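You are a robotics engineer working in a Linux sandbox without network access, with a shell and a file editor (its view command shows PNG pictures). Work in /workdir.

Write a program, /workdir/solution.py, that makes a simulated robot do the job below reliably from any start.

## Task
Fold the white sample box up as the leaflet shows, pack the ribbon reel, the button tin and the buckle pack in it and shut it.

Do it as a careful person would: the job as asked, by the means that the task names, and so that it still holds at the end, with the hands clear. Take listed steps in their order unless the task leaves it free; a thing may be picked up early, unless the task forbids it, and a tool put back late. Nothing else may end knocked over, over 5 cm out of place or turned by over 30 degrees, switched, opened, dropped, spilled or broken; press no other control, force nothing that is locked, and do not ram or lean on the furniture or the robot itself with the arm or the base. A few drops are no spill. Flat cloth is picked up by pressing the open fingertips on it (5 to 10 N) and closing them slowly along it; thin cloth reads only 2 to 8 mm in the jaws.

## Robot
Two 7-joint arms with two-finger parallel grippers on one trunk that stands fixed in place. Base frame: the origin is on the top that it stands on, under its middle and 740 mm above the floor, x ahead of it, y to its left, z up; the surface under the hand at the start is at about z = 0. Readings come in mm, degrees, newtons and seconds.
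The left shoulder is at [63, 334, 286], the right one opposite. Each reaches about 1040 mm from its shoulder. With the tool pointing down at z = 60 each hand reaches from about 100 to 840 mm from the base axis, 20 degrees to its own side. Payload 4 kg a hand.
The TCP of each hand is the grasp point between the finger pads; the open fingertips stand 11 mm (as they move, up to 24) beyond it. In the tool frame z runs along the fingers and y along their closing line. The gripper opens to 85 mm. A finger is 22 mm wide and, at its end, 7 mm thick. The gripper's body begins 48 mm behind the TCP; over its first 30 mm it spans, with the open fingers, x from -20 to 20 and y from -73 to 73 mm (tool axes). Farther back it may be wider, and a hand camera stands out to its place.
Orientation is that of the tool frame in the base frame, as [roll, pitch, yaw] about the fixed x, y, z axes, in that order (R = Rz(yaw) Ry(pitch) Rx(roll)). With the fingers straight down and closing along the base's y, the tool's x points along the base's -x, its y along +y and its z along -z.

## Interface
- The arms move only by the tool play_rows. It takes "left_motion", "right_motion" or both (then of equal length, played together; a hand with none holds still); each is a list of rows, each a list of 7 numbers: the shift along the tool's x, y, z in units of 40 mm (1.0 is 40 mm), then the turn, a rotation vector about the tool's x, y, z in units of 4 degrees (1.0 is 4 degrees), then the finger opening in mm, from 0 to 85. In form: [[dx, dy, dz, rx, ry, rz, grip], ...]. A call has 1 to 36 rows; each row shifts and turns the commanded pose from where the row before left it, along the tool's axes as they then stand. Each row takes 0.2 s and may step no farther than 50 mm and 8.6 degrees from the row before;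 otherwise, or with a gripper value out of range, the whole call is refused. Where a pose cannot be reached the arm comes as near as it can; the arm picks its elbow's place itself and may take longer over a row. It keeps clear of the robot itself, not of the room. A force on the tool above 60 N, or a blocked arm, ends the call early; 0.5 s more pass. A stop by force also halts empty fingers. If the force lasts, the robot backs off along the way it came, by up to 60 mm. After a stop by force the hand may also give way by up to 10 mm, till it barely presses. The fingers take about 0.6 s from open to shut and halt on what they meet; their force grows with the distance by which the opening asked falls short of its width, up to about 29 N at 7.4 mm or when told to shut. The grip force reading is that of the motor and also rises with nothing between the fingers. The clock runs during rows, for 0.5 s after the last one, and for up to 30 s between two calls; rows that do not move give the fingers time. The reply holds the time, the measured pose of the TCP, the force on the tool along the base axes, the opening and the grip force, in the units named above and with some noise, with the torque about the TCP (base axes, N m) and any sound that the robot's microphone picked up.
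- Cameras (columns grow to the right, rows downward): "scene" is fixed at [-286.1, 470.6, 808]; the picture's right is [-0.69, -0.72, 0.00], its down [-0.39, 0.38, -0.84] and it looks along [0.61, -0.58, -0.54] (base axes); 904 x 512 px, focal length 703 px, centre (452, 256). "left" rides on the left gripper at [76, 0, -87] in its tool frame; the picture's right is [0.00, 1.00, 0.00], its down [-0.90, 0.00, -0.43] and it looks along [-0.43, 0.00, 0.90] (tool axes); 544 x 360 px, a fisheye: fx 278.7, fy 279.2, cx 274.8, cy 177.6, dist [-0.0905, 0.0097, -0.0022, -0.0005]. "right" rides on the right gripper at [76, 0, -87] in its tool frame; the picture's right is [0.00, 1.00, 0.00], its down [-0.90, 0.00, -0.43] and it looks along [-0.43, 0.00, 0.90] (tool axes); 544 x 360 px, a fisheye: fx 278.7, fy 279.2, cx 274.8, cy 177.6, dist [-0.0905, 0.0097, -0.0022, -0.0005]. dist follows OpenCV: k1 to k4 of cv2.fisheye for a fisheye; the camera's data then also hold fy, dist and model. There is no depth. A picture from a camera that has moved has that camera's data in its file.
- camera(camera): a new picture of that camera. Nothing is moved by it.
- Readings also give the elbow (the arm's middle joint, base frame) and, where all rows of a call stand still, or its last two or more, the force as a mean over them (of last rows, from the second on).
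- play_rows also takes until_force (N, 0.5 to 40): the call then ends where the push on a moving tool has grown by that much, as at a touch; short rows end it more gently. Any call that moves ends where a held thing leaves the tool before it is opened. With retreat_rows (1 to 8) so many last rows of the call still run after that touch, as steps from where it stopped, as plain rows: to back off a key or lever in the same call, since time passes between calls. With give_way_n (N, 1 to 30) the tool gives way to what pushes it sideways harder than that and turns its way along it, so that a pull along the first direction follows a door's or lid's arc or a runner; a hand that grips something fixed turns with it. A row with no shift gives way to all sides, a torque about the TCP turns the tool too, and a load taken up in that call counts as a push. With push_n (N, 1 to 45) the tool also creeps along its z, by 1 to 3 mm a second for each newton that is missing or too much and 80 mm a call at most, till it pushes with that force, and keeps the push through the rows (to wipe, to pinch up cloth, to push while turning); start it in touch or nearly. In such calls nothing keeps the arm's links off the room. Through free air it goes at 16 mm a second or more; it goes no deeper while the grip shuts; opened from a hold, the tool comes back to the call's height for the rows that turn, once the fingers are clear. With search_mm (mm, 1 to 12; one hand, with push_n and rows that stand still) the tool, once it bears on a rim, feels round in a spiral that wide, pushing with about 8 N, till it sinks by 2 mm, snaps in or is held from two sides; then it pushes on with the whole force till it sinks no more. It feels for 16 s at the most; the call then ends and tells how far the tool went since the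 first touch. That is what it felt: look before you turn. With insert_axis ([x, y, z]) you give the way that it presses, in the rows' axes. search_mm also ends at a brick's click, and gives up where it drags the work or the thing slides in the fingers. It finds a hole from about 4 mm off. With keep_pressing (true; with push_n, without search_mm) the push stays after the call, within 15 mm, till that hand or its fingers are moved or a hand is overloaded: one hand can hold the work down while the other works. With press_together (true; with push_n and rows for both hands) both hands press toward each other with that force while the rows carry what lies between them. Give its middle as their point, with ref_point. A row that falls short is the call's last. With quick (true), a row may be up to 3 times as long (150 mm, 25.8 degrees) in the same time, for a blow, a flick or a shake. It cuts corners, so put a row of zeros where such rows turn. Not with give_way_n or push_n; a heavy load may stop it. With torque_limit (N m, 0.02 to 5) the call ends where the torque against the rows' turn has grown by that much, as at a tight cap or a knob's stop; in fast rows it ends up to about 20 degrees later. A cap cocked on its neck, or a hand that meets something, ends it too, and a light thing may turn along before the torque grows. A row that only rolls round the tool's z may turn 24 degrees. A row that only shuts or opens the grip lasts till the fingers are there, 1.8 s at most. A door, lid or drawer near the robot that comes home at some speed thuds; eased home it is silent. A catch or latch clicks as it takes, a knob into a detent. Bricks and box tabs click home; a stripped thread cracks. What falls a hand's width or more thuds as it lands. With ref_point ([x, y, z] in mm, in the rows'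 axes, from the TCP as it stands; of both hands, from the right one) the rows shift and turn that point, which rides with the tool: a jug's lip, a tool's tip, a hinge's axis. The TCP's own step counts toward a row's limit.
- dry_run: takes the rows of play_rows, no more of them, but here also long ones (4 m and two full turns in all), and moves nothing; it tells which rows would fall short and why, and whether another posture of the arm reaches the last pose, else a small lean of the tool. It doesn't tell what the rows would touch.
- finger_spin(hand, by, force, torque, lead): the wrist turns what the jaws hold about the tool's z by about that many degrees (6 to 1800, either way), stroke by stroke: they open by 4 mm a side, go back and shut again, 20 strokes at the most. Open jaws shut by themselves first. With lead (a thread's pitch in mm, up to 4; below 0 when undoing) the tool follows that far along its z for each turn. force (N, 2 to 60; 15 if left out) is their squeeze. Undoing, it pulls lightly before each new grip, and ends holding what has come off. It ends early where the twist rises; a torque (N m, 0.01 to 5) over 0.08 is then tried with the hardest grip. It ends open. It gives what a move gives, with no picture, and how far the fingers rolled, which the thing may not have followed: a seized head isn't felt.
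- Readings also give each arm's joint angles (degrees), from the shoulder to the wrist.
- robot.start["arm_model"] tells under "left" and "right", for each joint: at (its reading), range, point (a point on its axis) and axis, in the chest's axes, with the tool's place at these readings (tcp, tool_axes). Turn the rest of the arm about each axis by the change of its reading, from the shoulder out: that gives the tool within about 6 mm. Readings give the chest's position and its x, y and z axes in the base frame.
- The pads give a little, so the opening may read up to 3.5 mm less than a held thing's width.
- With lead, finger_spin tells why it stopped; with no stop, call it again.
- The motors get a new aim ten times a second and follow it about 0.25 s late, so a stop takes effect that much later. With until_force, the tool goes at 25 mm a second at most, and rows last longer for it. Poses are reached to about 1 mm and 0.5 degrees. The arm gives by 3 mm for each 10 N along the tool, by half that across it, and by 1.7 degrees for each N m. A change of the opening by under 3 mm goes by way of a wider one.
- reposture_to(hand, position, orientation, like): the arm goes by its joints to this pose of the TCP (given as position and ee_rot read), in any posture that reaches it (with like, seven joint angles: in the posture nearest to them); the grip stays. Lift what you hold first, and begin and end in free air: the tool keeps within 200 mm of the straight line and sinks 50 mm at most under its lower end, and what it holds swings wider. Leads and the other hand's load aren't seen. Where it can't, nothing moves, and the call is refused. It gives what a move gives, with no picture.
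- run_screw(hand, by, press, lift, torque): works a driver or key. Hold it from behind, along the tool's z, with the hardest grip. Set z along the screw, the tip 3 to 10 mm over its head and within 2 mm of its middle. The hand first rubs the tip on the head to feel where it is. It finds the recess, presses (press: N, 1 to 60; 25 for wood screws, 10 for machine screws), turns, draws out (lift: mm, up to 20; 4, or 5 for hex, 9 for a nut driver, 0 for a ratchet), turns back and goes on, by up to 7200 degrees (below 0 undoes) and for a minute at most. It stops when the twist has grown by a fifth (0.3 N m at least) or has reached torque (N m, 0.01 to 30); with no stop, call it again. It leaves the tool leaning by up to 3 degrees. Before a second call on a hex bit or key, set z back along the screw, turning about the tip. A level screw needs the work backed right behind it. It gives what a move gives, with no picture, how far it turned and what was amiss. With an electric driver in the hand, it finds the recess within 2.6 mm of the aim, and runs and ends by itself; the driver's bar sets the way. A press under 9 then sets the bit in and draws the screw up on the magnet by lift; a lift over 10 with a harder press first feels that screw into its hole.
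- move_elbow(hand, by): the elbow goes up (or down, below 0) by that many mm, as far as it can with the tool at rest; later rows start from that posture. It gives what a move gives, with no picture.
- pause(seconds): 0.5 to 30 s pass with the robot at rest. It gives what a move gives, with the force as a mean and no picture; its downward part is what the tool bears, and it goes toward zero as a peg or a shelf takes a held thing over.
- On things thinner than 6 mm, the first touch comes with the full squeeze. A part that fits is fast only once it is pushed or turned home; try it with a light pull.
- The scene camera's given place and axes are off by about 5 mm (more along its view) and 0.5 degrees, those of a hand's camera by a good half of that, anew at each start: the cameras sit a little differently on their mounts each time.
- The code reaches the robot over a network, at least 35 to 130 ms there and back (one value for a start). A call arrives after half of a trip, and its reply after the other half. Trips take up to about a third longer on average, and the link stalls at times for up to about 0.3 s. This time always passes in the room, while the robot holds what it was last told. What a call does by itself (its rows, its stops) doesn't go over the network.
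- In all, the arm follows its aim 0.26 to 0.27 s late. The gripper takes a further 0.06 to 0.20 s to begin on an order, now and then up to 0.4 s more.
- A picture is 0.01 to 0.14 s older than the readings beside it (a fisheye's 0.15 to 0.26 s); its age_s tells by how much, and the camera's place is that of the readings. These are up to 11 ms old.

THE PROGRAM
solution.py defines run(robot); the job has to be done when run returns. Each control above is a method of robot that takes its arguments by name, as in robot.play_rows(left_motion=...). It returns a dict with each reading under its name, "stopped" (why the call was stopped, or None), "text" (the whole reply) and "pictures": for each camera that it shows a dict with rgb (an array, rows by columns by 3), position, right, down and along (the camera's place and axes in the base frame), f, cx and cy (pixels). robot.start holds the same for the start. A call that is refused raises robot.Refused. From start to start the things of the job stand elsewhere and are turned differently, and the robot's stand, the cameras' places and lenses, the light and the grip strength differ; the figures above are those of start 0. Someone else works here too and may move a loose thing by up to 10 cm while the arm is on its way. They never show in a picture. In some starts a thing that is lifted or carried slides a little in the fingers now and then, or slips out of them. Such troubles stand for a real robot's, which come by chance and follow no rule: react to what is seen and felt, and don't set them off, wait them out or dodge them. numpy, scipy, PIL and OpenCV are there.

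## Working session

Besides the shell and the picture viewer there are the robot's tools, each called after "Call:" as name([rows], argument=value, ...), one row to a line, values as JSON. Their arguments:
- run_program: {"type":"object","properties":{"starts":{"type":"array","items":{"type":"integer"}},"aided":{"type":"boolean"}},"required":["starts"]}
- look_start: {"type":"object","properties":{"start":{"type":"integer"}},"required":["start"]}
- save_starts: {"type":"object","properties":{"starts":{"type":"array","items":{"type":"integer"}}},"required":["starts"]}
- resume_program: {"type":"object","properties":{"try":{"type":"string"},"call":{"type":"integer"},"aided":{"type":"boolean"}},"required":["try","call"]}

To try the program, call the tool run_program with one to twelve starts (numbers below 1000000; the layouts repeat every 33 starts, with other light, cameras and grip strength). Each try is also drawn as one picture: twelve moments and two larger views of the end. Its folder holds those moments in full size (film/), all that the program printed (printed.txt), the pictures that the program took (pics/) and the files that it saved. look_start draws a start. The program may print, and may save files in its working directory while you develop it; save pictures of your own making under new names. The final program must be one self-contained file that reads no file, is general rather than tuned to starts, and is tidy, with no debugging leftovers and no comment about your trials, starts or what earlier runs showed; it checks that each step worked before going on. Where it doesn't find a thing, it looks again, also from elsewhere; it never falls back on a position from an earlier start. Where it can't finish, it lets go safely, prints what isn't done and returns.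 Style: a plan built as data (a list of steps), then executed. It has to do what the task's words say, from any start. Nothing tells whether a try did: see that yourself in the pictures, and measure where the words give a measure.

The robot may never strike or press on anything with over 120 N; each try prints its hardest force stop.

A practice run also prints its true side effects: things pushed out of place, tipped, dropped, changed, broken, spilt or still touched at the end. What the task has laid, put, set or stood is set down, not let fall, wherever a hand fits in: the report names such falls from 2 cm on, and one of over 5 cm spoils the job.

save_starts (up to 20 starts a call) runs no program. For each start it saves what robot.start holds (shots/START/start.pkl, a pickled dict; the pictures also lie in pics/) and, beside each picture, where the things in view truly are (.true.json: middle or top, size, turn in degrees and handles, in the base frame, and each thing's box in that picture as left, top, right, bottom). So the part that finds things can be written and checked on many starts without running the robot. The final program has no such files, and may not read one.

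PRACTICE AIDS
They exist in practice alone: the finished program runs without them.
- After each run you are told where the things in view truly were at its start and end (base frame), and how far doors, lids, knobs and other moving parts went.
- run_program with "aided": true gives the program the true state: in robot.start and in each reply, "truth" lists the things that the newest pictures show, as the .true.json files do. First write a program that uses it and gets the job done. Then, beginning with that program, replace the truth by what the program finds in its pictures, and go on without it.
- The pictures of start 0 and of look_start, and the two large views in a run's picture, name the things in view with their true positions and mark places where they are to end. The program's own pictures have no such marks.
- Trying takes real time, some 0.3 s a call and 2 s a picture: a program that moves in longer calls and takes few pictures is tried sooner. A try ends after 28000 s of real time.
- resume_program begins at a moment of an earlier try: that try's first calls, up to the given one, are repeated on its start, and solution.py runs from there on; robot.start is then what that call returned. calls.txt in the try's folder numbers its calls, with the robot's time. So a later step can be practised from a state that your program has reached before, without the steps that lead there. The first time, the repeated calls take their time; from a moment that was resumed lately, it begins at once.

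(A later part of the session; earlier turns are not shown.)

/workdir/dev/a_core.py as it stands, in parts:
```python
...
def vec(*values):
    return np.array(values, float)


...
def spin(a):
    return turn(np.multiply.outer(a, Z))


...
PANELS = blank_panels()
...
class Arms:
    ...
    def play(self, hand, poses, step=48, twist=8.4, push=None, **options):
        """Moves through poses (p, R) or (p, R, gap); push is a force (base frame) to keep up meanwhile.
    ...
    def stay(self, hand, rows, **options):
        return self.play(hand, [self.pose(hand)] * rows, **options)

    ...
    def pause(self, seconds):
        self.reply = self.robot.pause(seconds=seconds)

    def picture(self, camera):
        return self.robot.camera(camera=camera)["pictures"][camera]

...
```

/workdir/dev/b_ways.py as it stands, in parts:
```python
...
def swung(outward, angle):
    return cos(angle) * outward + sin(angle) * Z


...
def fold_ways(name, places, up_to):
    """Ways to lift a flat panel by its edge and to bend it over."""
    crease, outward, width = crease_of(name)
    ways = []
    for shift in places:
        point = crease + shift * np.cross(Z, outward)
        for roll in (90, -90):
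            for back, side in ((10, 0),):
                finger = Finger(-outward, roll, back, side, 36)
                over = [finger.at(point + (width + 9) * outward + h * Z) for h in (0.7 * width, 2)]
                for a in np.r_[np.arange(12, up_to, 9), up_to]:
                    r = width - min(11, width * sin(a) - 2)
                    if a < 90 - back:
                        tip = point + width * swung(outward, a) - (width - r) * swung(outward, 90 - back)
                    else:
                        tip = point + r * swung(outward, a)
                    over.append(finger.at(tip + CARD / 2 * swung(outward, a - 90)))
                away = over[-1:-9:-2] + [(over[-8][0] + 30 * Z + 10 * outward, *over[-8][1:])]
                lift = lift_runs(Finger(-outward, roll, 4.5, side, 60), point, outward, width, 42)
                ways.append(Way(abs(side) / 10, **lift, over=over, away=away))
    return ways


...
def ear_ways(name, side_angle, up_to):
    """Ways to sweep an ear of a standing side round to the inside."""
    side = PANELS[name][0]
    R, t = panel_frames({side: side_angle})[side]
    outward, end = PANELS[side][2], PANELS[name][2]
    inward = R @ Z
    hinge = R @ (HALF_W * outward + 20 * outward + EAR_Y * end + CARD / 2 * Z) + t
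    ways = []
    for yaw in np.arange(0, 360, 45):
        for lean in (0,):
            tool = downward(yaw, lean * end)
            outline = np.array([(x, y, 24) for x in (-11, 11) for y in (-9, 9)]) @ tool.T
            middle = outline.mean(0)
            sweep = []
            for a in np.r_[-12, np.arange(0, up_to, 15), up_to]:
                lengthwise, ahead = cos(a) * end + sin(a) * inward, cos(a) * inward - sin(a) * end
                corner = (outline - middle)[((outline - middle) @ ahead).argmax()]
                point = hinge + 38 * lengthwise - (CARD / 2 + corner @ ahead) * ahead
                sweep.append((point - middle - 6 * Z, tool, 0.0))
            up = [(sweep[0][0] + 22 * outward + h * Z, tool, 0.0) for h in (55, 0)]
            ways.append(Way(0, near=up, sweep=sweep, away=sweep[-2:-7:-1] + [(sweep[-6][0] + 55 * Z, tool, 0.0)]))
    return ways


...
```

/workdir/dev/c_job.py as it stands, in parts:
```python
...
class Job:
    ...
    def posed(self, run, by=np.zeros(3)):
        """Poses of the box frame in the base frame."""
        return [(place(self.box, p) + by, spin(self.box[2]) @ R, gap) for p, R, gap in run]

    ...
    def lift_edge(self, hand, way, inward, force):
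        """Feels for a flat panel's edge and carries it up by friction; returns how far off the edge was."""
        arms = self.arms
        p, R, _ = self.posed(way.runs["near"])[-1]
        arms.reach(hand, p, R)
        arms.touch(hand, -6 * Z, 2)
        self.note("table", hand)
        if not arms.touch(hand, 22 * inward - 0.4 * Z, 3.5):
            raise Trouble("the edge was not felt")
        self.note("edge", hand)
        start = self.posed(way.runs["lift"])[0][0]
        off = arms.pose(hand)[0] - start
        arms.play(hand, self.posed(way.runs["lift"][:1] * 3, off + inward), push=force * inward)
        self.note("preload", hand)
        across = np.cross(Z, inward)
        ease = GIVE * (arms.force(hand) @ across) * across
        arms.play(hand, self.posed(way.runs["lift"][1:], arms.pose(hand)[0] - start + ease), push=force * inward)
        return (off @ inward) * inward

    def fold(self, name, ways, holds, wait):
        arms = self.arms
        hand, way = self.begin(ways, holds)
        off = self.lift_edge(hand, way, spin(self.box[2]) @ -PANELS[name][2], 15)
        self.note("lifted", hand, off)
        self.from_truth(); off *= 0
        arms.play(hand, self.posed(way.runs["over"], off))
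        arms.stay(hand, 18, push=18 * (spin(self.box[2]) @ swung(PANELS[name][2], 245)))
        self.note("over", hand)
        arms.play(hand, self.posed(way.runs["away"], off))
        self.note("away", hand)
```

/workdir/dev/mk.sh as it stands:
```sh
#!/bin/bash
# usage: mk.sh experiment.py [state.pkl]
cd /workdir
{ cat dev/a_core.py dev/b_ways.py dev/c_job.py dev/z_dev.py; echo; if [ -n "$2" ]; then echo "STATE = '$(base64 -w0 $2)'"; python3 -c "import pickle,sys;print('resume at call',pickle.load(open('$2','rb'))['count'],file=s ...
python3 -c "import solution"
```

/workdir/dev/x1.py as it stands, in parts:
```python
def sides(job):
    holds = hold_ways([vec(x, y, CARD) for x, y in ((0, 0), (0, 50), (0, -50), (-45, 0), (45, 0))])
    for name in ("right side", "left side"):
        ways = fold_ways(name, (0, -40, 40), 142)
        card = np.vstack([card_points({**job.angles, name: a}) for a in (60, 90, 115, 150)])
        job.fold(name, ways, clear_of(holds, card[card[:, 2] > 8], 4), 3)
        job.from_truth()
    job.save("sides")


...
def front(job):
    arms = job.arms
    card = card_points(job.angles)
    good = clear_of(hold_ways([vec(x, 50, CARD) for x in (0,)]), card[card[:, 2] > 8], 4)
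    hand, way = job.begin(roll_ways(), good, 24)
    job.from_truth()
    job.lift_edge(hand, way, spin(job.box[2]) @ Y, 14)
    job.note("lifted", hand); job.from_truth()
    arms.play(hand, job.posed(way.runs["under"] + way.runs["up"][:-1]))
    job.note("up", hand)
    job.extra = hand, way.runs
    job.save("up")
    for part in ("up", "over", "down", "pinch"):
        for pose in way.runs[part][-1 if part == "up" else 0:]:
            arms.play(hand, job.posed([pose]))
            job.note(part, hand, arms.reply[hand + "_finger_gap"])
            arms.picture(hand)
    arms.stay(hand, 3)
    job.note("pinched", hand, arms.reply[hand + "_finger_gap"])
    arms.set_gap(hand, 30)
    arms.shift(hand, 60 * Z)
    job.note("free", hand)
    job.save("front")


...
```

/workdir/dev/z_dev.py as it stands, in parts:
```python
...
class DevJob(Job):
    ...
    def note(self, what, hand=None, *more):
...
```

```bash
cd /workdir; grep -v -e pressed -e eased $(ls -d runs/* | tail -1)/printed.txt | head -28 | sed 's/H\[[^]]*\]//'
```

```text
[10 t20] table right tcp[128.9 -39.8  21.5] F[-0.   0.9  0.5]  | [500.0, -246.0, 2.0] 6.0 0 
[11 t22] edge right tcp[119.5 -40.9  22. ] F[1.4 0.8 0.4]  | [500.0, -246.0, 2.0] 6.0 0 
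[12 t23] preload right tcp[116.5 -42.6  23.7] F[ 9.8 -2.3 -0.8]  | [499.0, -247.0, 1.0] 5.0 0 rs=3
[13 t25] lifted right tcp[ 91.9 -41.1  56.2] F[-0.2 -0.1  0.2]  [-0.1 -0.   0. ] | [497.0, -248.0, 1.0] 5.0 0 rs=9
[15 t34] over right tcp[ 50.6 -40.2  42.2] F[ 6.5  0.7 12.4]  | [497.0, -248.0, 1.0] 5.0 0 rbe=-52 rs=154 rfe=-52
[16 t36] away right tcp[ 91.6 -41.4  87.3] F[ 0.2  0.2 -0.1]  | [497.0, -248.0, 1.0] 5.0 0 rbe=-26 rs=84 rfe=-26
[28 t55] table left tcp[-128.6   39.7   21.6] F[-0.6 -0.6  0.5]  | [497.0, -247.0, 2.0] 5.0 0 rbe=-26 rs=84 rfe=-26
[29 t56] edge left tcp[-118.2   40.3   21.2] F[-0.7 -0.3  0.4]  | [497.0, -247.0, 2.0] 5.0 0 rbe=-26 rs=84 rfe=-26
[30 t57] preload left tcp[-115.    40.5   20.9] F[-10.8   4.9   3.4]  | [499.0, -248.0, 2.0] 4.0 0 rbe=-26 rs=84 rfe=-26
[31 t60] lifted left tcp[-94.9  42.3  55.5] F[-10.4   4.    3.5]  [1.3 0.1 0. ] | [504.0, -248.0, 2.0] 3.0 0 ls=43 rbe=-26 rs=84 rfe=-26
[33 t68] over left tcp[-38.8  39.2  42.8] F[-10.6   4.1  12.2]  | [505.0, -248.0, 1.0] 3.0 0 lbe=-76 lfe=-76 ls=161 rbe=-26 rs=84 rfe=-26
[34 t70] away left tcp[-95.5  41.4  88.6] F[ 0.7 -0.6  0.6]  | [505.0, -248.0, 2.0] 3.0 0 lbe=-36 lfe=-36 ls=88 rbe=-26 rs=84 rfe=-26
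=== saved sides at call 34
[45 t96] away right tcp[ -63.2 -103.3   95.2] F[ 0.   0.2 -1.3]  | [503.0, -227.0, 2.0] -6.0 0 lbe=-36 lfe=94 ls=94 rbe=-26 rs=83 rfe=-26
[49 t109] away right tcp[  66.  -108.2   99.4] F[-0.2 -0.  -0.2]  | [503.0, -228.0, 2.0] -6.0 0 lbe=-36 lfe=94 ls=94 rbe=-26 rs=78 rfe=82
[60 t137] away right tcp[ 71.  105.1 100.8] F[ 1.   0.1 -0.1]  | [503.0, -229.0, 2.0] -6.0 0 lbe=-36 lfe=94 ls=94 rbe=84 rs=78 rfe=82
[71 t161] away left tcp[-62.8 104.6  91.7] F[-0.2 -0.9  0.2]  | [514.0, -243.0, 2.0] -9.0 0 lbe=90 lfe=55 ls=80 rbe=83 rs=78 rfe=82
=== saved ears at call 71
[83 t181] table right tcp[  -1.2 -171.5   21.3] F[ 0.3 -0.1  0.4]  | [516.0, -245.0, 1.0] -9.0 0 lbe=90 lfe=55 ls=80 rbe=83 rs=78 rfe=82
[84 t183] edge right tcp[  -1.2 -164.2   21.7] F[-1.1 -1.7  0.4]  | [516.0, -245.0, 1.0] -9.0 0 lbe=90 lfe=55 ls=80 rbe=83 rs=78 rfe=82
[85 t184] preload right tcp[  -1.3 -163.1   21.6] F[ -0.2 -11.    0.2]  | [516.0, -245.0, 1.0] -9.0 0 lbe=90 lfe=55 ls=80 rbe=83 rs=78 rfe=82
[86 t187] lifted right tcp[  -0.9 -139.8   66.1] F[ 0.1 -6.7  4.3]  | [516.0, -244.0, 1.0] -9.0 0 lbe=90 lfe=55 inner=15 ls=80 top=41 rbe=83 rs=78 rfe=82
[87 t190] up right tcp[  -1.2 -113.6  107.9] F[-0.2 -2.2  1.8]  | [516.0, -244.0, 1.0] -9.0 0 lbe=90 lfe=73 inner=12 ls=68 top=45 rbe=83 rs=78 front=55 rfe=82
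=== saved up at call 87
[88 t191] up right tcp[  -0.5 -123.4  101.3] F[-1.4 -0.8  0.3]  49.5 | [516.0, -244.0, 1.0] -9.0 0 lbe=90 lfe=81 inner=8 ls=68 top=36 rbe=83 rs=78 front=71 rfe=84
[90 t192] over right tcp[  -0.2 -102.9   98.7] F[ 0.7 -1.8 -0.2]  49.5 | [516.0, -244.0, 1.0] -9.0 0 lbe=90 lfe=92 inner=7 ls=68 top=34 rbe=83 rs=78 front=85 rfe=88
[92 t193] over right tcp[  0.2 -87.5  89.4] F[ 0.6 -2.8  3.9]  50.1 | [516.0, -244.0, 1.0] -9.0 0 lbe=90 lfe=105 inner=10 ls=72 top=41 rbe=83 rs=78 front=92 rfe=100
[94 t194] over right tcp[  0.6 -79.   79.2] F[-1.6 -2.3  5.5]  50.5 | [516.0, -244.0, 1.0] -9.0 0 lbe=90 lfe=110 inner=13 ls=79 top=52 rbe=83 rs=79 front=94 rfe=110
```

```bash
cd /workdir; python3 - <<'EOF'
s=open('dev/b_ways.py').read()
s=s.replace('''            for a in np.r_[-12, np.arange(0, up_to, 15), up_to]:
                lengthwise''','''            angles = np.r_[np.arange(-45, up_to, 15), up_to, up_to - 25, up_to - 50, 80, 65]
            for a, height in zip(angles, np.linspace(40, 7, len(angles))):
                lengthwise''')
s=s.replace('''                sweep.append((point - middle - 6 * Z, tool, 0.0))
            up = [(sweep[0][0] + 22 * outward + h * Z, tool, 0.0) for h in (55, 0)]
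''','''                sweep.append((point * vec(1, 1, 0) + height * Z - middle, tool, 0.0))
            up = [(sweep[0][0] + 12 * outward - 12 * end + h * Z, tool, 0.0) for h in (30, 0)]
''')
s=s.replace('''sweep=sweep, away=sweep[-2:-7:-1] + [(sweep[-6][0] + 55 * Z, tool, 0.0)]''','''sweep=sweep[:-4], away=sweep[-4:] + [(sweep[-1][0] + 60 * Z, tool, 0.0)]''')
s=s.replace("away = over[-1:-9:-2] + [(over[-8][0] + 30 * Z + 10 * outward, *over[-8][1:])]","away = over[-1:-11:-2] + [(over[-10][0] + 30 * Z + 10 * outward, *over[-10][1:])]")
open('dev/b_ways.py','w').write(s)
s=open('dev/c_job.py').read()
s=s.replace("off + inward), push","off + 3 * inward), push")
s=s.replace('''        arms.stay(hand, 18, push=18 * (spin(self.box[2]) @ swung(PANELS[name][2], 245)))
''','''        arms.pause(wait)
''')
open('dev/c_job.py','w').write(s)
s=open('dev/x1.py').read()
s=s.replace("(0, -40, 40), 142)","(0, -40, 40), 167)").replace("(60, 90, 115, 150)","(60, 90, 115, 140, 165)").replace("4), 3)","4), 4)")
s=s.replace('''            arms.play(hand, job.posed([pose]))
            job.note(part, hand, arms.reply[hand + "_finger_gap"])
            arms.picture(hand)
''','''            stopped = arms.play(hand, job.posed([pose]), **(dict(until_force=20) if part in ("over", "down") else {}))
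            job.note(part, hand, arms.reply[hand + "_finger_gap"])
            if stopped: return
''')
open('dev/x1.py','w').write(s)
EOF
dev/mk.sh x1.py
```

```text
(no output)
```

Call:
run_program(starts=[28], aided=true)

```text
start 28: the program ran to its end; ended at 197 s after 97 calls; force stops 0; side effects: trim box is still touched; picture: runs/026_start28/film.png
truly, at the start (base frame, mm): white sample box middle [499.0, -244.0, 2.0], turned 6.0 degrees; ribbon reel middle [788.0, -525.0, 19.0], turned 122.0 degrees; white sample box inside top [499.0, -243.0, 3.0], turned 6.0 degrees; button tin middle [716.0, -570.0, 18.0], turned 122.0 degrees; buckle pack middle [633.0, -622.0, 18.0], turned 122.0 degrees; white sample box left lid wing middle [364.0, -35.0, 2.0], turned to 0.0 degrees (shut 90.0, open 0.0); white sample box lid middle [476.0, -26.0, 2.0], turned to -0.0 degrees (shut 90.0, open 0.0); white sample box left back ear middle [366.0, -146.0, 2.0], turned to 0.0 degrees (shut 90.0, open 0.0); white sample box lid flap middle [465.0, 76.0, 2.0], turned to 0.0 degrees (shut 90.0, open 0.0); white sample box back wall middle [487.0, -133.0, 2.0], turned to -0.0 degrees (shut 90.0, open 0.0); sample box leaflet middle [278.0, -593.0, 133.0], turned 136.0 degrees; white sample box right lid wing middle [587.0, -11.0, 2.0], turned to 0.0 degrees (shut 90.0, open 0.0); white sample box left front ear middle [389.0, -369.0, 2.0], turned to -0.0 degrees (shut 90.0, open 0.0); white sample box inner wall middle [517.0, -413.0, 2.0], turned to -0.0 degrees (shut 90.0, open 0.0); white sample box left side middle [377.0, -257.0, 2.0], turned to -0.0 degrees (shut 90.0, open 0.0); white sample box wall top middle [514.0, -385.0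, 2.0], turned to -0.0 degrees (shut 90.0, open 0.0)
truly, at the end (base frame, mm): white sample box middle [525.0, -266.0, 1.0], turned -7.0 degrees; ribbon reel middle [788.0, -525.0, 19.0], turned 122.0 degrees; white sample box inside top [525.0, -264.0, 3.0], turned -7.0 degrees; button tin middle [716.0, -570.0, 18.0], turned 122.0 degrees; buckle pack middle [633.0, -622.0, 18.0], turned 122.0 degrees; white sample box wall top middle [515.0, -349.0, 53.0], turned to 76.8 degrees (shut 90.0, open 0.0); white sample box back wall middle [539.0, -154.0, 2.0], turned to 0.3 degrees (shut 90.0, open 0.0); white sample box inner wall middle [515.0, -345.0, 29.0], turned to 102.2 degrees (shut 90.0, open 0.0); white sample box right back ear middle [603.0, -191.0, 27.0], turned to 89.3 degrees (shut 90.0, open 0.0); white sample box front wall middle [514.0, -352.0, 27.0], turned to 89.6 degrees (shut 90.0, open 0.0); white sample box left back ear middle [467.0, -165.0, 27.0], turned to 69.9 degrees (shut 90.0, open 0.0); white sample box left front ear middle [448.0, -340.0, 27.0], turned to 89.6 degrees (shut 90.0, open 0.0); white sample box right front ear middle [581.0, -357.0, 27.0], turned to 89.6 degrees (shut 90.0, open 0.0); white sample box right side middle [621.0, -278.0, 27.0], turned to 90.1 degrees (shut 90.0, open 0.0); white sample box left side middle [429.0, -254.0, 27.0], turned to 89.9 degrees (shut 90.0, open 0.0); white sample box lid middle [552.0, -48.0, 2.0], turned to -0.4 degrees (shut 90.0, open 0.0)
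truly, parts that move: white sample box left lid wing turns from 90 (shut) to 0 (open) degrees: 0 at the start, 0 to 0.3 on the way, 0.3 at the end; white sample box lid turns from 90 (shut) to 0 (open) degrees: -0 at the start, -0.4 to -0 on the way, -0.4 at the end; white sample box left back ear turns from 90 (shut) to 0 (open) degrees: 0 at the start, -72.4 to 124.4 on the way, 69.9 at the end; white sample box lid flap turns from 90 (shut) to 0 (open) degrees: 0 at the start, 0 to 0 on the way, 0 at the end; white sample box back wall turns from 90 (shut) to 0 (open) degrees: -0 at the start, -0 to 0.3 on the way, 0.3 at the end; white sample box right lid wing turns from 90 (shut) to 0 (open) degrees: 0 at the start, 0 to 0 on the way, -0 at the end; white sample box left front ear turns from 90 (shut) to 0 (open) degrees: -0 at the start, -72.4 to 100.5 on the way, 89.6 at the end; white sample box inner wall turns from 90 (shut) to 0 (open) degrees: -0 at the start, -0 to 109.3 on the way, 102.2 at the end
-5.8  5.2] H[-3.7  4.7 23.3] | [525.0, -264.0, 1.0] -7.0 0 lbe=70 lfe=55 inner=15 ls=86 top=43 rbe=89 rs=88 rfe=83
[84 t180] up right tcp[  -1.9 -112.8  108.1] F[ 1.6 -1.6  1.3] H[-3.3  4.3 23.3] | [525.0, -264.0, 1.0] -7.0 0 lbe=70 lfe=77 inner=10 ls=70 top=39 rbe=89 rs=86 front=60 rfe=86
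=== saved up at call 84
[85 t182] up right tcp[   0.1 -123.1  101.3] F[-0.8 -1.3 -0.2] H[-2.2  5.  23. ] 49.7 | [525.0, -264.0, 1.0] -7.0 0 lbe=70 lfe=83 inner=7 ls=70 top=32 rbe=89 rs=86 front=74 rfe=87
[86 t183] over right tcp[   0.  -103.5   97.2] F[ 0.5 -0.7  0.3] H[-3.8  4.5 23.8] 50.4 | [525.0, -264.0, 1.0] -7.0 0 lbe=70 lfe=92 inner=7 ls=70 top=31 rbe=89 rs=86 front=86 rfe=89
[87 t185] over right tcp[  0.1 -88.4  89.4] F[ 0.4 -3.1  3.3] H[-3.4  3.9 23.1] 50.3 | [525.0, -264.0, 1.0] -7.0 0 lbe=70 lfe=100 inner=10 ls=75 top=40 rbe=89 rs=86 front=91 rfe=92
[88 t186] over right tcp[  0.1 -80.6  80. ] F[-1.  -2.   4.8] H[-2.9  4.1 21.7] 50.3 | [525.0, -264.0, 1.0] -7.0 0 lbe=70 lfe=100 inner=12 ls=81 top=54 rbe=89 rs=86 front=91 rfe=94
[89 t187] over right tcp[  0.2 -74.4  68.1] F[ 0.  -0.1  5.2] H[-4.4  4.  23.1] 50.7 | [525.0, -264.0, 1.0] -7.0 0 lbe=70 lfe=98 inner=13 ls=86 top=73 rbe=89 rs=87 front=91 rfe=96
[90 t188] down right tcp[  0.  -74.1  59.2] F[-0.4 -0.   4.5] H[-3.4  4.3 22.4] 46.5 | [525.0, -264.0, 1.0] -7.0 0 lbe=70 lfe=93 inner=12 ls=89 top=91 rbe=89 rs=89 front=91 rfe=94
[91 t190] down right tcp[  0.9 -74.2  52.7] F[-0.4  0.1  4.9] H[-3.7  3.9 22.6] 44.8 | [525.0, -264.0, 1.0] -7.0 0 lbe=70 lfe=90 inner=18 ls=90 top=97 rbe=89 rs=90 front=90 rfe=92
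[92 t190] down right tcp[  0.2 -75.3  47. ] F[0.5 2.1 4.5] H[-3.5  4.4 22.1] 34.0 | [525.0, -264.0, 1.0] -7.0 0 lbe=70 lfe=90 inner=37 ls=90 top=98 rbe=89 rs=90 front=90 rfe=91
[93 t191] down right tcp[  0.3 -75.8  41.2] F[-0.8  3.1  3.2] H[-2.1  4.4 23.6] 25.9 | [525.0, -264.0, 1.0] -7.0 0 lbe=70 lfe=90 inner=56 ls=90 top=98 rbe=89 rs=90 front=90 rfe=90
[94 t193] pinch right tcp[  0.4 -85.3  43.1] F[-0.6 -0.7  5.2] H[-2.3  2.3 21.5] 9.2 | [525.0, -266.0, 1.0] -7.0 0 lbe=70 lfe=90 inner=109 ls=90 top=71 rbe=89 rs=90 front=90 rfe=90
[95 t194] pinched right tcp[  0.4 -85.2  43. ] F[0.4 0.8 6.9] H[-2.4  2.1 21.8] 9.2 | [525.0, -266.0, 1.0] -7.0 0 lbe=70 lfe=90 inner=108 ls=90 top=72 rbe=89 rs=90 front=90 rfe=90
[97 t197] free right tcp[ -0.8 -86.8  99. ] F[-0.6 -0.5 -0.9] H[-2.7  2.5 23.6] | [525.0, -266.0, 1.0] -7.0 0 lbe=70 lfe=90 inner=102 ls=90 top=77 rbe=89 rs=90 front=90 rfe=90
=== saved front at call 97
```

```bash
cd /workdir; grep -v -e pressed -e eased -e table -e edge $(ls -d runs/* | tail -1)/printed.txt | head -20 | sed 's/H\[[^]]*\]//'
```

```text
[12 t16] preload right tcp[115.6 -43.6  23.5] F[10.8 -2.  -0.5]  | [498.0, -247.0, 2.0] 5.0 0 rs=3
[13 t19] lifted right tcp[ 89.3 -41.7  56.4] F[ 0.   0.3 -0.8]  [-0.5 -0.1  0. ] | [496.0, -247.0, 1.0] 5.0 0 rs=9
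[15 t28] over right tcp[ 45.8 -40.3  44.3] F[2.3 0.5 8.9]  | [496.0, -248.0, 1.0] 5.0 0 rbe=-59 rs=155 rfe=-59
[16 t30] away right tcp[ 89.2 -39.7  91.1] F[ 0.3 -0.2 -0.4]  | [496.0, -248.0, 2.0] 5.0 0 rbe=-31 rs=89 rfe=-31
[29 t49] preload left tcp[-114.2   41.1   20.9] F[-11.    3.7   2. ]  | [499.0, -247.0, 2.0] 4.0 0 rbe=-31 rs=88 rfe=-31
[30 t51] lifted left tcp[-94.   42.2  57. ] F[-9.9  4.8  3.6]  [0.9 0.1 0. ] | [503.0, -247.0, 2.0] 3.0 0 ls=44 rbe=-31 rs=88 rfe=-31
[32 t60] over left tcp[-39.8  39.3  43.6] F[-9.6  1.4  7.2]  | [504.0, -247.0, 2.0] 2.0 0 lbe=-72 lfe=-72 ls=159 rbe=-31 rs=88 rfe=-31
[33 t62] away left tcp[-87.6  42.   92.1] F[-0.6  0.7  0.5]  | [504.0, -247.0, 2.0] 2.0 0 lbe=-39 lfe=-39 ls=91 rbe=-31 rs=88 rfe=-31
=== saved sides at call 33
[44 t86] away right tcp[ -66.9 -107.1   90.5] F[ 0.3 -0.2 -0.3]  | [507.0, -225.0, 2.0] -4.0 0 lbe=-38 lfe=94 ls=94 top=1 rbe=-31 rs=88 rfe=-31
[48 t99] away right tcp[  70.9 -112.7   92.2] F[-0.9 -1.4 -0.4]  | [504.0, -226.0, 2.0] -4.0 0 lbe=-38 lfe=94 ls=94 top=1 rbe=-31 rs=82 rfe=84
[58 t128] away right tcp[ 69.8 109.9  87.4] F[ 0.4 -0.6 -0.4]  | [505.0, -227.0, 2.0] -4.0 0 lbe=-38 lfe=94 ls=94 top=1 rbe=90 rs=88 rfe=84
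[69 t156] away left tcp[-69.1 109.1  89.9] F[0.1 0.5 0.3]  | [523.0, -264.0, 2.0] -7.0 0 lbe=70 lfe=55 ls=86 rbe=89 rs=88 rfe=84
=== saved ears at call 69
[82 t174] preload right tcp[   1.5 -162.3   21.8] F[  0.2 -12.4   0. ]  | [524.0, -265.0, 1.0] -7.0 0 lbe=70 lfe=55 ls=86 rbe=89 rs=88 rfe=83
[83 t178] lifted right tcp[   1.7 -138.7   65.7] F[-1.5 -5.8  5.2]  | [525.0, -264.0, 1.0] -7.0 0 lbe=70 lfe=55 inner=15 ls=86 top=43 rbe=89 rs=88 rfe=83
[84 t180] up right tcp[  -1.9 -112.8  108.1] F[ 1.6 -1.6  1.3]  | [525.0, -264.0, 1.0] -7.0 0 lbe=70 lfe=77 inner=10 ls=70 top=39 rbe=89 rs=86 front=60 rfe=86
=== saved up at call 84
[85 t182] up right tcp[   0.1 -123.1  101.3] F[-0.8 -1.3 -0.2]  49.7 | [525.0, -264.0, 1.0] -7.0 0 lbe=70 lfe=83 inner=7 ls=70 top=32 rbe=89 rs=86 front=74 rfe=87
[86 t183] over right tcp[   0.  -103.5   97.2] F[ 0.5 -0.7  0.3]  50.4 | [525.0, -264.0, 1.0] -7.0 0 lbe=70 lfe=92 inner=7 ls=70 top=31 rbe=89 rs=86 front=86 rfe=89
```

```bash
cd /workdir; ls; ls dev; wc -l dev/*.py; cat dev/mk.sh; cat dev/a_core.py
```

```text
dev
pics
runs
shots
solution.py
start0
a_core.py
arms.pkl
b_ways.py
c_job.py
e1.py
e2.py
e3.py
e4.py
kin.py
layouts.py
lib0.py
lib1.py
mk.sh
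vis.py
x1.py
x2.py
z_dev.py
  420 dev/a_core.py
  182 dev/b_ways.py
  122 dev/c_job.py
   26 dev/e1.py
   26 dev/e2.py
   29 dev/e3.py
   12 dev/e4.py
   38 dev/kin.py
   11 dev/layouts.py
   40 dev/lib0.py
   66 dev/lib1.py
   17 dev/vis.py
   54 dev/x1.py
   24 dev/x2.py
   77 dev/z_dev.py
 1144 total
#!/bin/bash
# usage: mk.sh experiment.py [state.pkl]
cd /workdir
{ cat dev/a_core.py dev/b_ways.py dev/c_job.py dev/z_dev.py; echo; if [ -n "$2" ]; then echo "STATE = '$(base64 -w0 $2)'"; python3 -c "import pickle,sys;print('resume at call',pickle.load(open('$2','rb'))['count'],file=sys.stderr)"; else echo "STATE = None"; fi; cat dev/$1; } > solution.py
python3 -c "import solution"
"""Folds the white sample box, packs the three trimmings in it and shuts it.

Lengths are in mm, angles in degrees, forces in N.  The box frame has its origin on the table
under the middle of the box's floor, y toward the lid and z up.
"""
import cv2
import numpy as np
from scipy.optimize import least_squares
from scipy.spatial import cKDTree
from scipy.spatial.distance import cdist
from scipy.spatial.transform import Rotation

X, Y, Z = np.eye(3)
HANDS = ("left", "right")


class Trouble(Exception):
    """A step did not come out as it should."""


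# ---------------------------------------------------------------- geometry

def vec(*values):
    return np.array(values, float)


def unit(v):
    return v / np.linalg.norm(v, axis=-1, keepdims=True)


def sin(a):
    return np.sin(np.radians(a))


def cos(a):
    return np.cos(np.radians(a))


def bearing(v):
    return np.degrees(np.arctan2(v[..., 1], v[..., 0]))


def heading(a):
    return np.stack([cos(a), sin(a), np.zeros_like(a, dtype=float)], -1)


def wrap(a):
    return (a + 180) % 360 - 180


def turn(rotvec):
    return Rotation.from_rotvec(rotvec, degrees=True).as_matrix()


def spin(a):
    return turn(np.multiply.outer(a, Z))


def angle_between(R0, R1):
    return np.degrees(Rotation.from_matrix(R0.T @ R1).magnitude())


def downward(yaw, lean=np.zeros(3)):
    """A tool that points down with its x toward yaw; the wrist then leans by the level vector lean."""
    return turn(np.cross(Z, lean)) @ spin(yaw) @ np.diag([1.0, -1.0, -1.0])


def place(pose, points):
    """Points of a frame that lies on the table at pose = (x, y, yaw), in the base frame."""
    return points @ spin(pose[2]).T + vec(pose[0], pose[1], 0)


def unplace(pose, points):
    return (points - vec(pose[0], pose[1], 0)) @ spin(pose[2])


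def segment_distance(points, a, b):
    d = points - a
    t = np.clip(d @ (b - a) / ((b - a) @ (b - a)), 0, 1)
    return np.linalg.norm(d - t[..., None] * (b - a), axis=-1)


def along(a, b, step):
    return np.linspace(a, b, max(2, int(np.ceil(np.linalg.norm(np.subtract(b, a)) / step)) + 1))


def inside(polygon, points):
    """Whether the points lie in a convex polygon."""
    edges = np.roll(polygon, -1, 0) - polygon
    d = points[..., None, :2] - polygon
    side = edges[:, 0] * d[..., 1] - edges[:, 1] * d[..., 0]
    return (side >= 0).all(-1) | (side <= 0).all(-1)


# ---------------------------------------------------------------- the box

CARD = 3.0
HALF_W, HALF_D, WALL = 96.5, 86.6, 51.0
EAR_Y, LID_HALF_W, LID_Y, FLAP_Y = 83.2, 92.1, 137.6, 300.5
TOP_Y, INNER_Y, INNER_END = -137.6, -144.4, -191.0


def both_sides(*right_half):
    return [*right_half, *[(-x, y) for x, y in right_half[::-1]]]


def blank_panels():
    """name: (parent, point of the crease, direction from the crease into the panel, outline), as cut."""
    panels = {
        "floor": (None, None, None, both_sides((HALF_W, -HALF_D), (HALF_W, HALF_D))),
        "front": ("floor", -HALF_D * Y, -Y, both_sides((HALF_W, TOP_Y), (HALF_W, -HALF_D))),
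        "top": ("front", TOP_Y * Y, -Y, both_sides((92.5, INNER_Y), (92.5, TOP_Y))),
        "inner": ("top", INNER_Y * Y, -Y, both_sides((90, INNER_END), (92.5, INNER_Y))),
        "back": ("floor", HALF_D * Y, Y, both_sides((95, HALF_D), (95, LID_Y))),
        "lid": ("back", LID_Y * Y, Y, both_sides((LID_HALF_W, LID_Y), (LID_HALF_W, FLAP_Y))),
        "flap": ("lid", FLAP_Y * Y, Y, both_sides((86, FLAP_Y), (78, 343))),
    }
    for s, hand in ((-1, "left"), (1, "right")):
        def mirrored(*points, ys=1):
            return [(s * x, ys * y) for x, y in points]
        panels[hand + " side"] = ("floor", s * HALF_W * X, s * X,
                                  mirrored((HALF_W, -EAR_Y), (148, -EAR_Y), (148, EAR_Y), (HALF_W, EAR_Y)))
        panels[hand + " wing"] = ("lid", s * LID_HALF_W * X, s * X,
                                  mirrored((LID_HALF_W, 143), (104, 146), (118, 156), (128, 170), (132, 185),
                                           (132, 277), (LID_HALF_W, 293)))
        for ys, end in ((-1, "front"), (1, "back")):
            panels[f"{hand} {end} ear"] = (hand + " side", ys * EAR_Y * Y, ys * Y,
                                           mirrored((98.5, EAR_Y), (146, EAR_Y), (146, 122), (136, 141),
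                                                    (98.5, 141), ys=ys))
    return {name: (*p[:3], np.array(p[3], float)) for name, p in panels.items()}


PANELS = blank_panels()


def panel_frames(angles):
    """For each panel, (R, t) that takes its flat points to the box frame with the creases at these angles."""
    frames = {"floor": (np.eye(3), np.zeros(3))}
    for name, (parent, point, outward, _) in PANELS.items():
        if parent:
            R0, t0 = frames[parent]
            R = turn(np.cross(outward, Z) * angles.get(name, 0))
            pivot = point + CARD / 2 * Z
            frames[name] = (R0 @ R, R0 @ (pivot - R @ pivot) + t0)
    return frames


def panel_samples(outline, step=12):
    rim = np.vstack([along(a, b, step) for a, b in zip(outline, np.roll(outline, -1, 0))])
    lo, hi = outline.min(0), outline.max(0)
    grid = np.mgrid[lo[0]:hi[0]:step, lo[1]:hi[1]:step].reshape(2, -1).T
    flat = np.vstack([rim, grid[inside(outline, grid)]])
    return np.c_[flat, np.full(len(flat), CARD / 2)]


SAMPLES = {name: panel_samples(panel[3]) for name, panel in PANELS.items()}


def card_points(angles):
    """Points all over the card, in the box frame."""
    return np.vstack([SAMPLES[name] @ R.T + t for name, (R, t) in panel_frames(angles).items()])


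# ---------------------------------------------------------------- the robot's shape and reach

UPPER_ARM, FOREARM, WRIST_TO_TCP = 420.8, 314.3, 309.5
SHOULDER = {"left": vec(60, 330, 285.7), "right": vec(60, -330, 285.7)}
POLE = [(vec(0, 0, 0), vec(0, 0, 40), 52), (vec(-80, 0, 105), vec(52, 0, 105), 34),
        (vec(0, 0, 110), vec(-250, 0, 1060), 22)]
FEET = [(s * vec(1, 1, 0), s + 10 * Z, 50) for s in SHOULDER.values()]
FINGER_BALLS = 4


def other(hand):
    return HANDS[1 - HANDS.index(hand)]


def tip_length(gap):
    """How far the fingertips stand beyond the TCP."""
    return np.interp(gap, (0, 20, 40, 60, 85), (24, 24.2, 22.8, 18.8, 11.2))


def hand_balls(gap):
    """Balls (x, y, z, radius) that cover a hand, in the tool frame; the fingers' come first."""
    tip, y = tip_length(gap), gap / 2
    pairs = [(0, y + 3, tip - 10, 11), (0, y + 5, tip - 28, 12), (0, y + 12, tip - 48, 17),
             (0, 28 + 0.7 * y, tip - 68, 19), (0, 44 + 0.25 * y, -64 - 0.25 * y, 20), (0, 18, -74, 26),
             (56, 28, -152, 25)]
    singles = [(0, 0, -112, 41), (-42, 0, -102, 22), (80, 0, -100, 23), (52, 0, -112, 14),
               (0, 0, -150, 39), (0, 0, -190, 39), (0, 0, -230, 39), (0, 0, -268, 42), (0, 0, -WRIST_TO_TCP, 50)]
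    return np.array([(x, s * y, z, r) for x, y, z, r in pairs for s in (1, -1)] + singles)


def hand_centres(P, R, gap):
    """Centres (n, balls, 3) of a hand's balls at n poses."""
    gaps = np.broadcast_to(gap, len(P))
    kinds, index = np.unique(gaps, return_inverse=True)
    local = np.array([hand_balls(g)[:, :3] for g in kinds])[index]
    return P[:, None] + local @ R.transpose(0, 2, 1)


HAND_RADII = hand_balls(0)[:, 3]
FOREARM_AT, UPPER_AT = vec(0.17, 0.34, 0.5, 0.67, 0.84, 1.0), vec(0.15, 0.3, 0.45, 0.6, 0.75, 0.88)
ARM_RADII = np.r_[HAND_RADII, 44, 44, 46, 48, 50, 58, np.full(6, 52)]


def arm_centres(hand, centres, elbow):
    """Adds the balls of the forearm and the upper arm to those of a hand."""
    wrist, shoulder = centres[:, -1], SHOULDER[hand]
    return np.concatenate([centres, wrist[:, None] + FOREARM_AT[:, None] * (elbow - wrist)[:, None],
                           shoulder + UPPER_AT[:, None] * (elbow - shoulder)[:, None]], 1)


def posture(hand, P, R):
    """The elbow-up posture at n poses: the room left to the joints' ends (as mm), the elbow, the last joint."""
    axis = R[:, :, 2]
    reach = P - WRIST_TO_TCP * axis - SHOULDER[hand]
    d = np.linalg.norm(reach, axis=1)
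    toward = reach / d[:, None]
    hinge = unit(np.cross(Z, toward))
    first = np.clip((UPPER_ARM ** 2 - FOREARM ** 2 + d ** 2) / (2 * d), 0, UPPER_ARM)
    upper = first[:, None] * toward + np.sqrt(UPPER_ARM ** 2 - first ** 2)[:, None] * np.cross(toward, hinge)
    forearm = unit(reach - upper)
    bend = np.degrees(np.arccos(np.clip((forearm * axis).sum(1), -1, 1)))
    wrist_hinge = np.cross(forearm, axis)
    wrist_hinge = unit(wrist_hinge * np.sign((wrist_hinge * hinge).sum(1))[:, None] + 0.1 * hinge)
    roll = np.degrees(np.arctan2((wrist_hinge * R[:, :, 0]).sum(1), -(wrist_hinge * R[:, :, 1]).sum(1)))
    room = np.min([722 - d, d - 246, 3 * (115 - bend), 1.5 * (170 - abs(roll)), 2 * (170 - abs(bearing(reach))),
                   np.hypot(reach[:, 0], reach[:, 1]) - 120], 0)
    return room, SHOULDER[hand] + upper, roll


def to_chart(hand, P, R):
    """Poses as (bearing, radius and height of the wrist, lean out and across, roll): straight lines
    in these terms keep the tool pointing down and never wind the wrist past its end."""
    wrist = P - WRIST_TO_TCP * R[:, :, 2] - SHOULDER[hand] * vec(1, 1, 0)
    azimuth = bearing(wrist)
    local = spin(-azimuth) @ R
    up = -local[:, :, 2]
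    lean = np.degrees(np.arccos(np.clip(up[:, 2], -1, 1)))[:, None] * heading(bearing(up))
    roll = bearing((turn(-np.cross(Z, lean)) @ local)[:, :, 0])
    return np.c_[azimuth, np.hypot(wrist[:, 0], wrist[:, 1]), wrist[:, 2], lean[:, :2], roll]


def from_chart(hand, C):
    R = spin(C[:, 0]) @ downward(C[:, 5], np.c_[C[:, 3:5], np.zeros(len(C))])
    wrist = SHOULDER[hand] * vec(1, 1, 0) + C[:, 1:2] * heading(C[:, 0]) + C[:, 2:3] * Z
    return wrist + WRIST_TO_TCP * R[:, :, 2], R


CHART_SCALE = vec(8, 1, 1, 5.5, 5.5, 3)


class Room:
    """What the arms must keep clear of, besides each other and the box."""

    def __init__(self):
        self.leaflet = None
        self.clutter = []

    def distance(self, points):
        """From points to the robot's fixed parts and to the things that stand on the table."""
        d = [segment_distance(points, a, b) - r for a, b, r in POLE + FEET + self.clutter]
        if self.leaflet is not None:
            q = unplace(self.leaflet, points)
            beyond = np.maximum(abs(q[..., 0]) - LEAFLET_W / 2, 0)
            q[..., 0] = 0
            d += [np.hypot(beyond, segment_distance(q, np.zeros(3), end)) - 4 for end in (LEAFLET_TOP, LEAFLET_HEEL)]
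        return np.min(d, 0)

    def clearance(self, centres):
        """Of whole arms (n, balls, 3); the upper arm, which begins at a foot, is left out at its root."""
        keep = np.r_[:len(ARM_RADII) - len(UPPER_AT), -3, -2, -1]
        return (self.distance(centres[:, keep]) - ARM_RADII[keep]).min(1)


LEAFLET_W = 420
LEAFLET_TOP, LEAFLET_HEEL = vec(0, 135, 265), vec(0, 193, 0)


def ball_gap(a, radii_a, b, radii_b):
    """Least gap of each of n sets of balls a (n, k, 3) to all the balls b (..., m, 3)."""
    b = b.reshape(-1, 3)
    d = cdist(a.reshape(-1, 3), b) - np.resize(radii_b, len(b))
    return (d.min(1).reshape(a.shape[:2]) - radii_a).min(1)


# ---------------------------------------------------------------- moving the arms

class Arms:
    """The robot's controls, in terms of poses in the base frame."""

    def __init__(self, robot):
        self.robot = robot
        self.reply = robot.start
        self.gap = {hand: 85.0 for hand in HANDS}
        self.random = np.random.default_rng(0)

    def pose(self, hand):
        return (vec(*self.reply[hand + "_position"]),
                Rotation.from_euler("xyz", self.reply[hand + "_ee_rot"], degrees=True).as_matrix())

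    def force(self, hand):
        return vec(*self.reply[hand + "_contact_force"])

    def centres(self, hand):
        p, R = self.pose(hand)
        return arm_centres(hand, hand_centres(p[None], R[None], self.gap[hand]), vec(*self.reply[hand + "_elbow"])[None])

    def rows(self, hand, poses, step, twist):
        p, R = self.pose(hand)
        rows = []
        for p1, R1, *gap in poses:
            self.gap[hand] = float(gap[0]) if gap else self.gap[hand]
            rotvec = Rotation.from_matrix(R.T @ R1).as_rotvec(degrees=True)
            n = int(np.ceil(max(np.linalg.norm(p1 - p) / step, np.linalg.norm(rotvec) / twist, 1)))
            for _ in range(n):
                rows.append([*(R.T @ (p1 - p) / n / 40).tolist(), *(rotvec / n / 4).tolist(), self.gap[hand]])
                R = R @ turn(rotvec / n)
            p = p1
        return rows

    def play(self, hand, poses, step=48, twist=8.4, push=None, **options):
        """Moves through poses (p, R) or (p, R, gap); push is a force (base frame) to keep up meanwhile.
        Returns whether a stop ended the move."""
        if push is not None:
            options.update(push_n=float(np.linalg.norm(push)), insert_axis=unit(push @ self.pose(hand)[1]).tolist())
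        rows = self.rows(hand, poses, step, twist)
        for i in range(0, len(rows), 36):
            self.reply = self.robot.play_rows(**{hand + "_motion": rows[i:i + 36]}, **options)
            if self.reply["stopped"]:
                return True
        return False

    def reach(self, hand, p, R, within=0.8):
        """Goes straight to a pose and takes out the error that a long move leaves."""
        for _ in range(3):
            if np.linalg.norm(self.pose(hand)[0] - p) < within and angle_between(self.pose(hand)[1], R) < 1:
                return
            self.play(hand, [(p, R)])
        if np.linalg.norm(self.pose(hand)[0] - p) > within + 3:
            raise Trouble(f"the {hand} hand does not reach its pose")

    def shift(self, hand, by, **options):
        p, R = self.pose(hand)
        return self.play(hand, [(p + by, R)], **options)

    def touch(self, hand, by, force=2.5):
        return self.shift(hand, by, step=5, until_force=force)

    def stay(self, hand, rows, **options):
        return self.play(hand, [self.pose(hand)] * rows, **options)

    def set_gap(self, hand, gap):
        if gap != self.gap[hand]:
            self.gap[hand] = float(gap)
            self.reply = self.robot.play_rows(**{hand + "_motion": [[0, 0, 0, 0, 0, 0, float(gap)]]})

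    def pause(self, seconds):
        self.reply = self.robot.pause(seconds=seconds)

    def picture(self, camera):
        return self.robot.camera(camera=camera)["pictures"][camera]

    def route(self, hand, p, R, gap, room, card, margin=22):
        """Poses that lead the hand to (p, R), clear of the room, the card and the other arm; or None."""
        others, tree = self.centres(other(hand)), cKDTree(card)
        widest = max(gap, self.gap[hand])

        def clearance(C):
            P, Rs = from_chart(hand, C)
            joints, elbow, _ = posture(hand, P, Rs)
            hands = [hand_centres(P, Rs, g) for g in {gap, widest}]
            arm = arm_centres(hand, hands[0], elbow)
            return np.min([joints + margin, room.clearance(arm), ball_gap(arm, ARM_RADII, others, ARM_RADII) - 5]
                          + [(np.minimum(tree.query(h)[0], h[..., 2]) - HAND_RADII).min(1) for h in hands], 0)

        here = self.pose(hand)
        ends = to_chart(hand, np.array([here[0], p]), np.array([here[1], R]))
        at_ends = np.minimum(clearance(ends), margin) - 3

        def free(a, b):
            C = along(a * CHART_SCALE, b * CHART_SCALE, 16)
            need = (at_ends + 0.15 * cdist(C, ends * CHART_SCALE)).min(1)
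            return (clearance(C / CHART_SCALE) >= np.minimum(need, margin)).all()

        def length(path):
            return np.linalg.norm(np.diff(path, axis=0) * CHART_SCALE, axis=1).sum()

        def candidates():
            yield ends
            for rise in (40, 90, 160, 250, 330):
                raised = ends.copy()
                raised[:, 2] = np.maximum(ends[:, 2], ends[:, 2].min() + rise)
                yield np.array([ends[0], *raised, ends[1]])
            paths = []
            for _ in range(600):
                raised = ends + self.random.normal(size=(2, 6)) * vec(4, 30, 0, 4, 4, 0)
                raised[:, 2] += self.random.uniform(0, 300, 2)
                via = raised.mean(0) + self.random.normal(size=6) * vec(20, 130, 60, 8, 8, 30)
                paths.append(np.array([ends[0], raised[0], via, raised[1], ends[1]]))
            yield from sorted(paths, key=length)

        for path in candidates():
            if all(free(a, b) for a, b in zip(path, path[1:])):
                return self.thin_out(hand, path)
        return None

    @staticmethod
    def thin_out(hand, path):
        """Poses along a path of the chart, each as far from the last as one row goes."""
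        poses = []
        for a, b in zip(path, path[1:]):
            P, R = from_chart(hand, along(a * CHART_SCALE, b * CHART_SCALE, 4) / CHART_SCALE)
            last = 0
            for i in range(1, len(P)):
                if i == len(P) - 1 or np.linalg.norm(P[i + 1] - P[last]) > 47 or angle_between(R[last], R[i + 1]) > 8.2:
                    poses.append((P[i], R[i]))
                    last = i
        return poses
```

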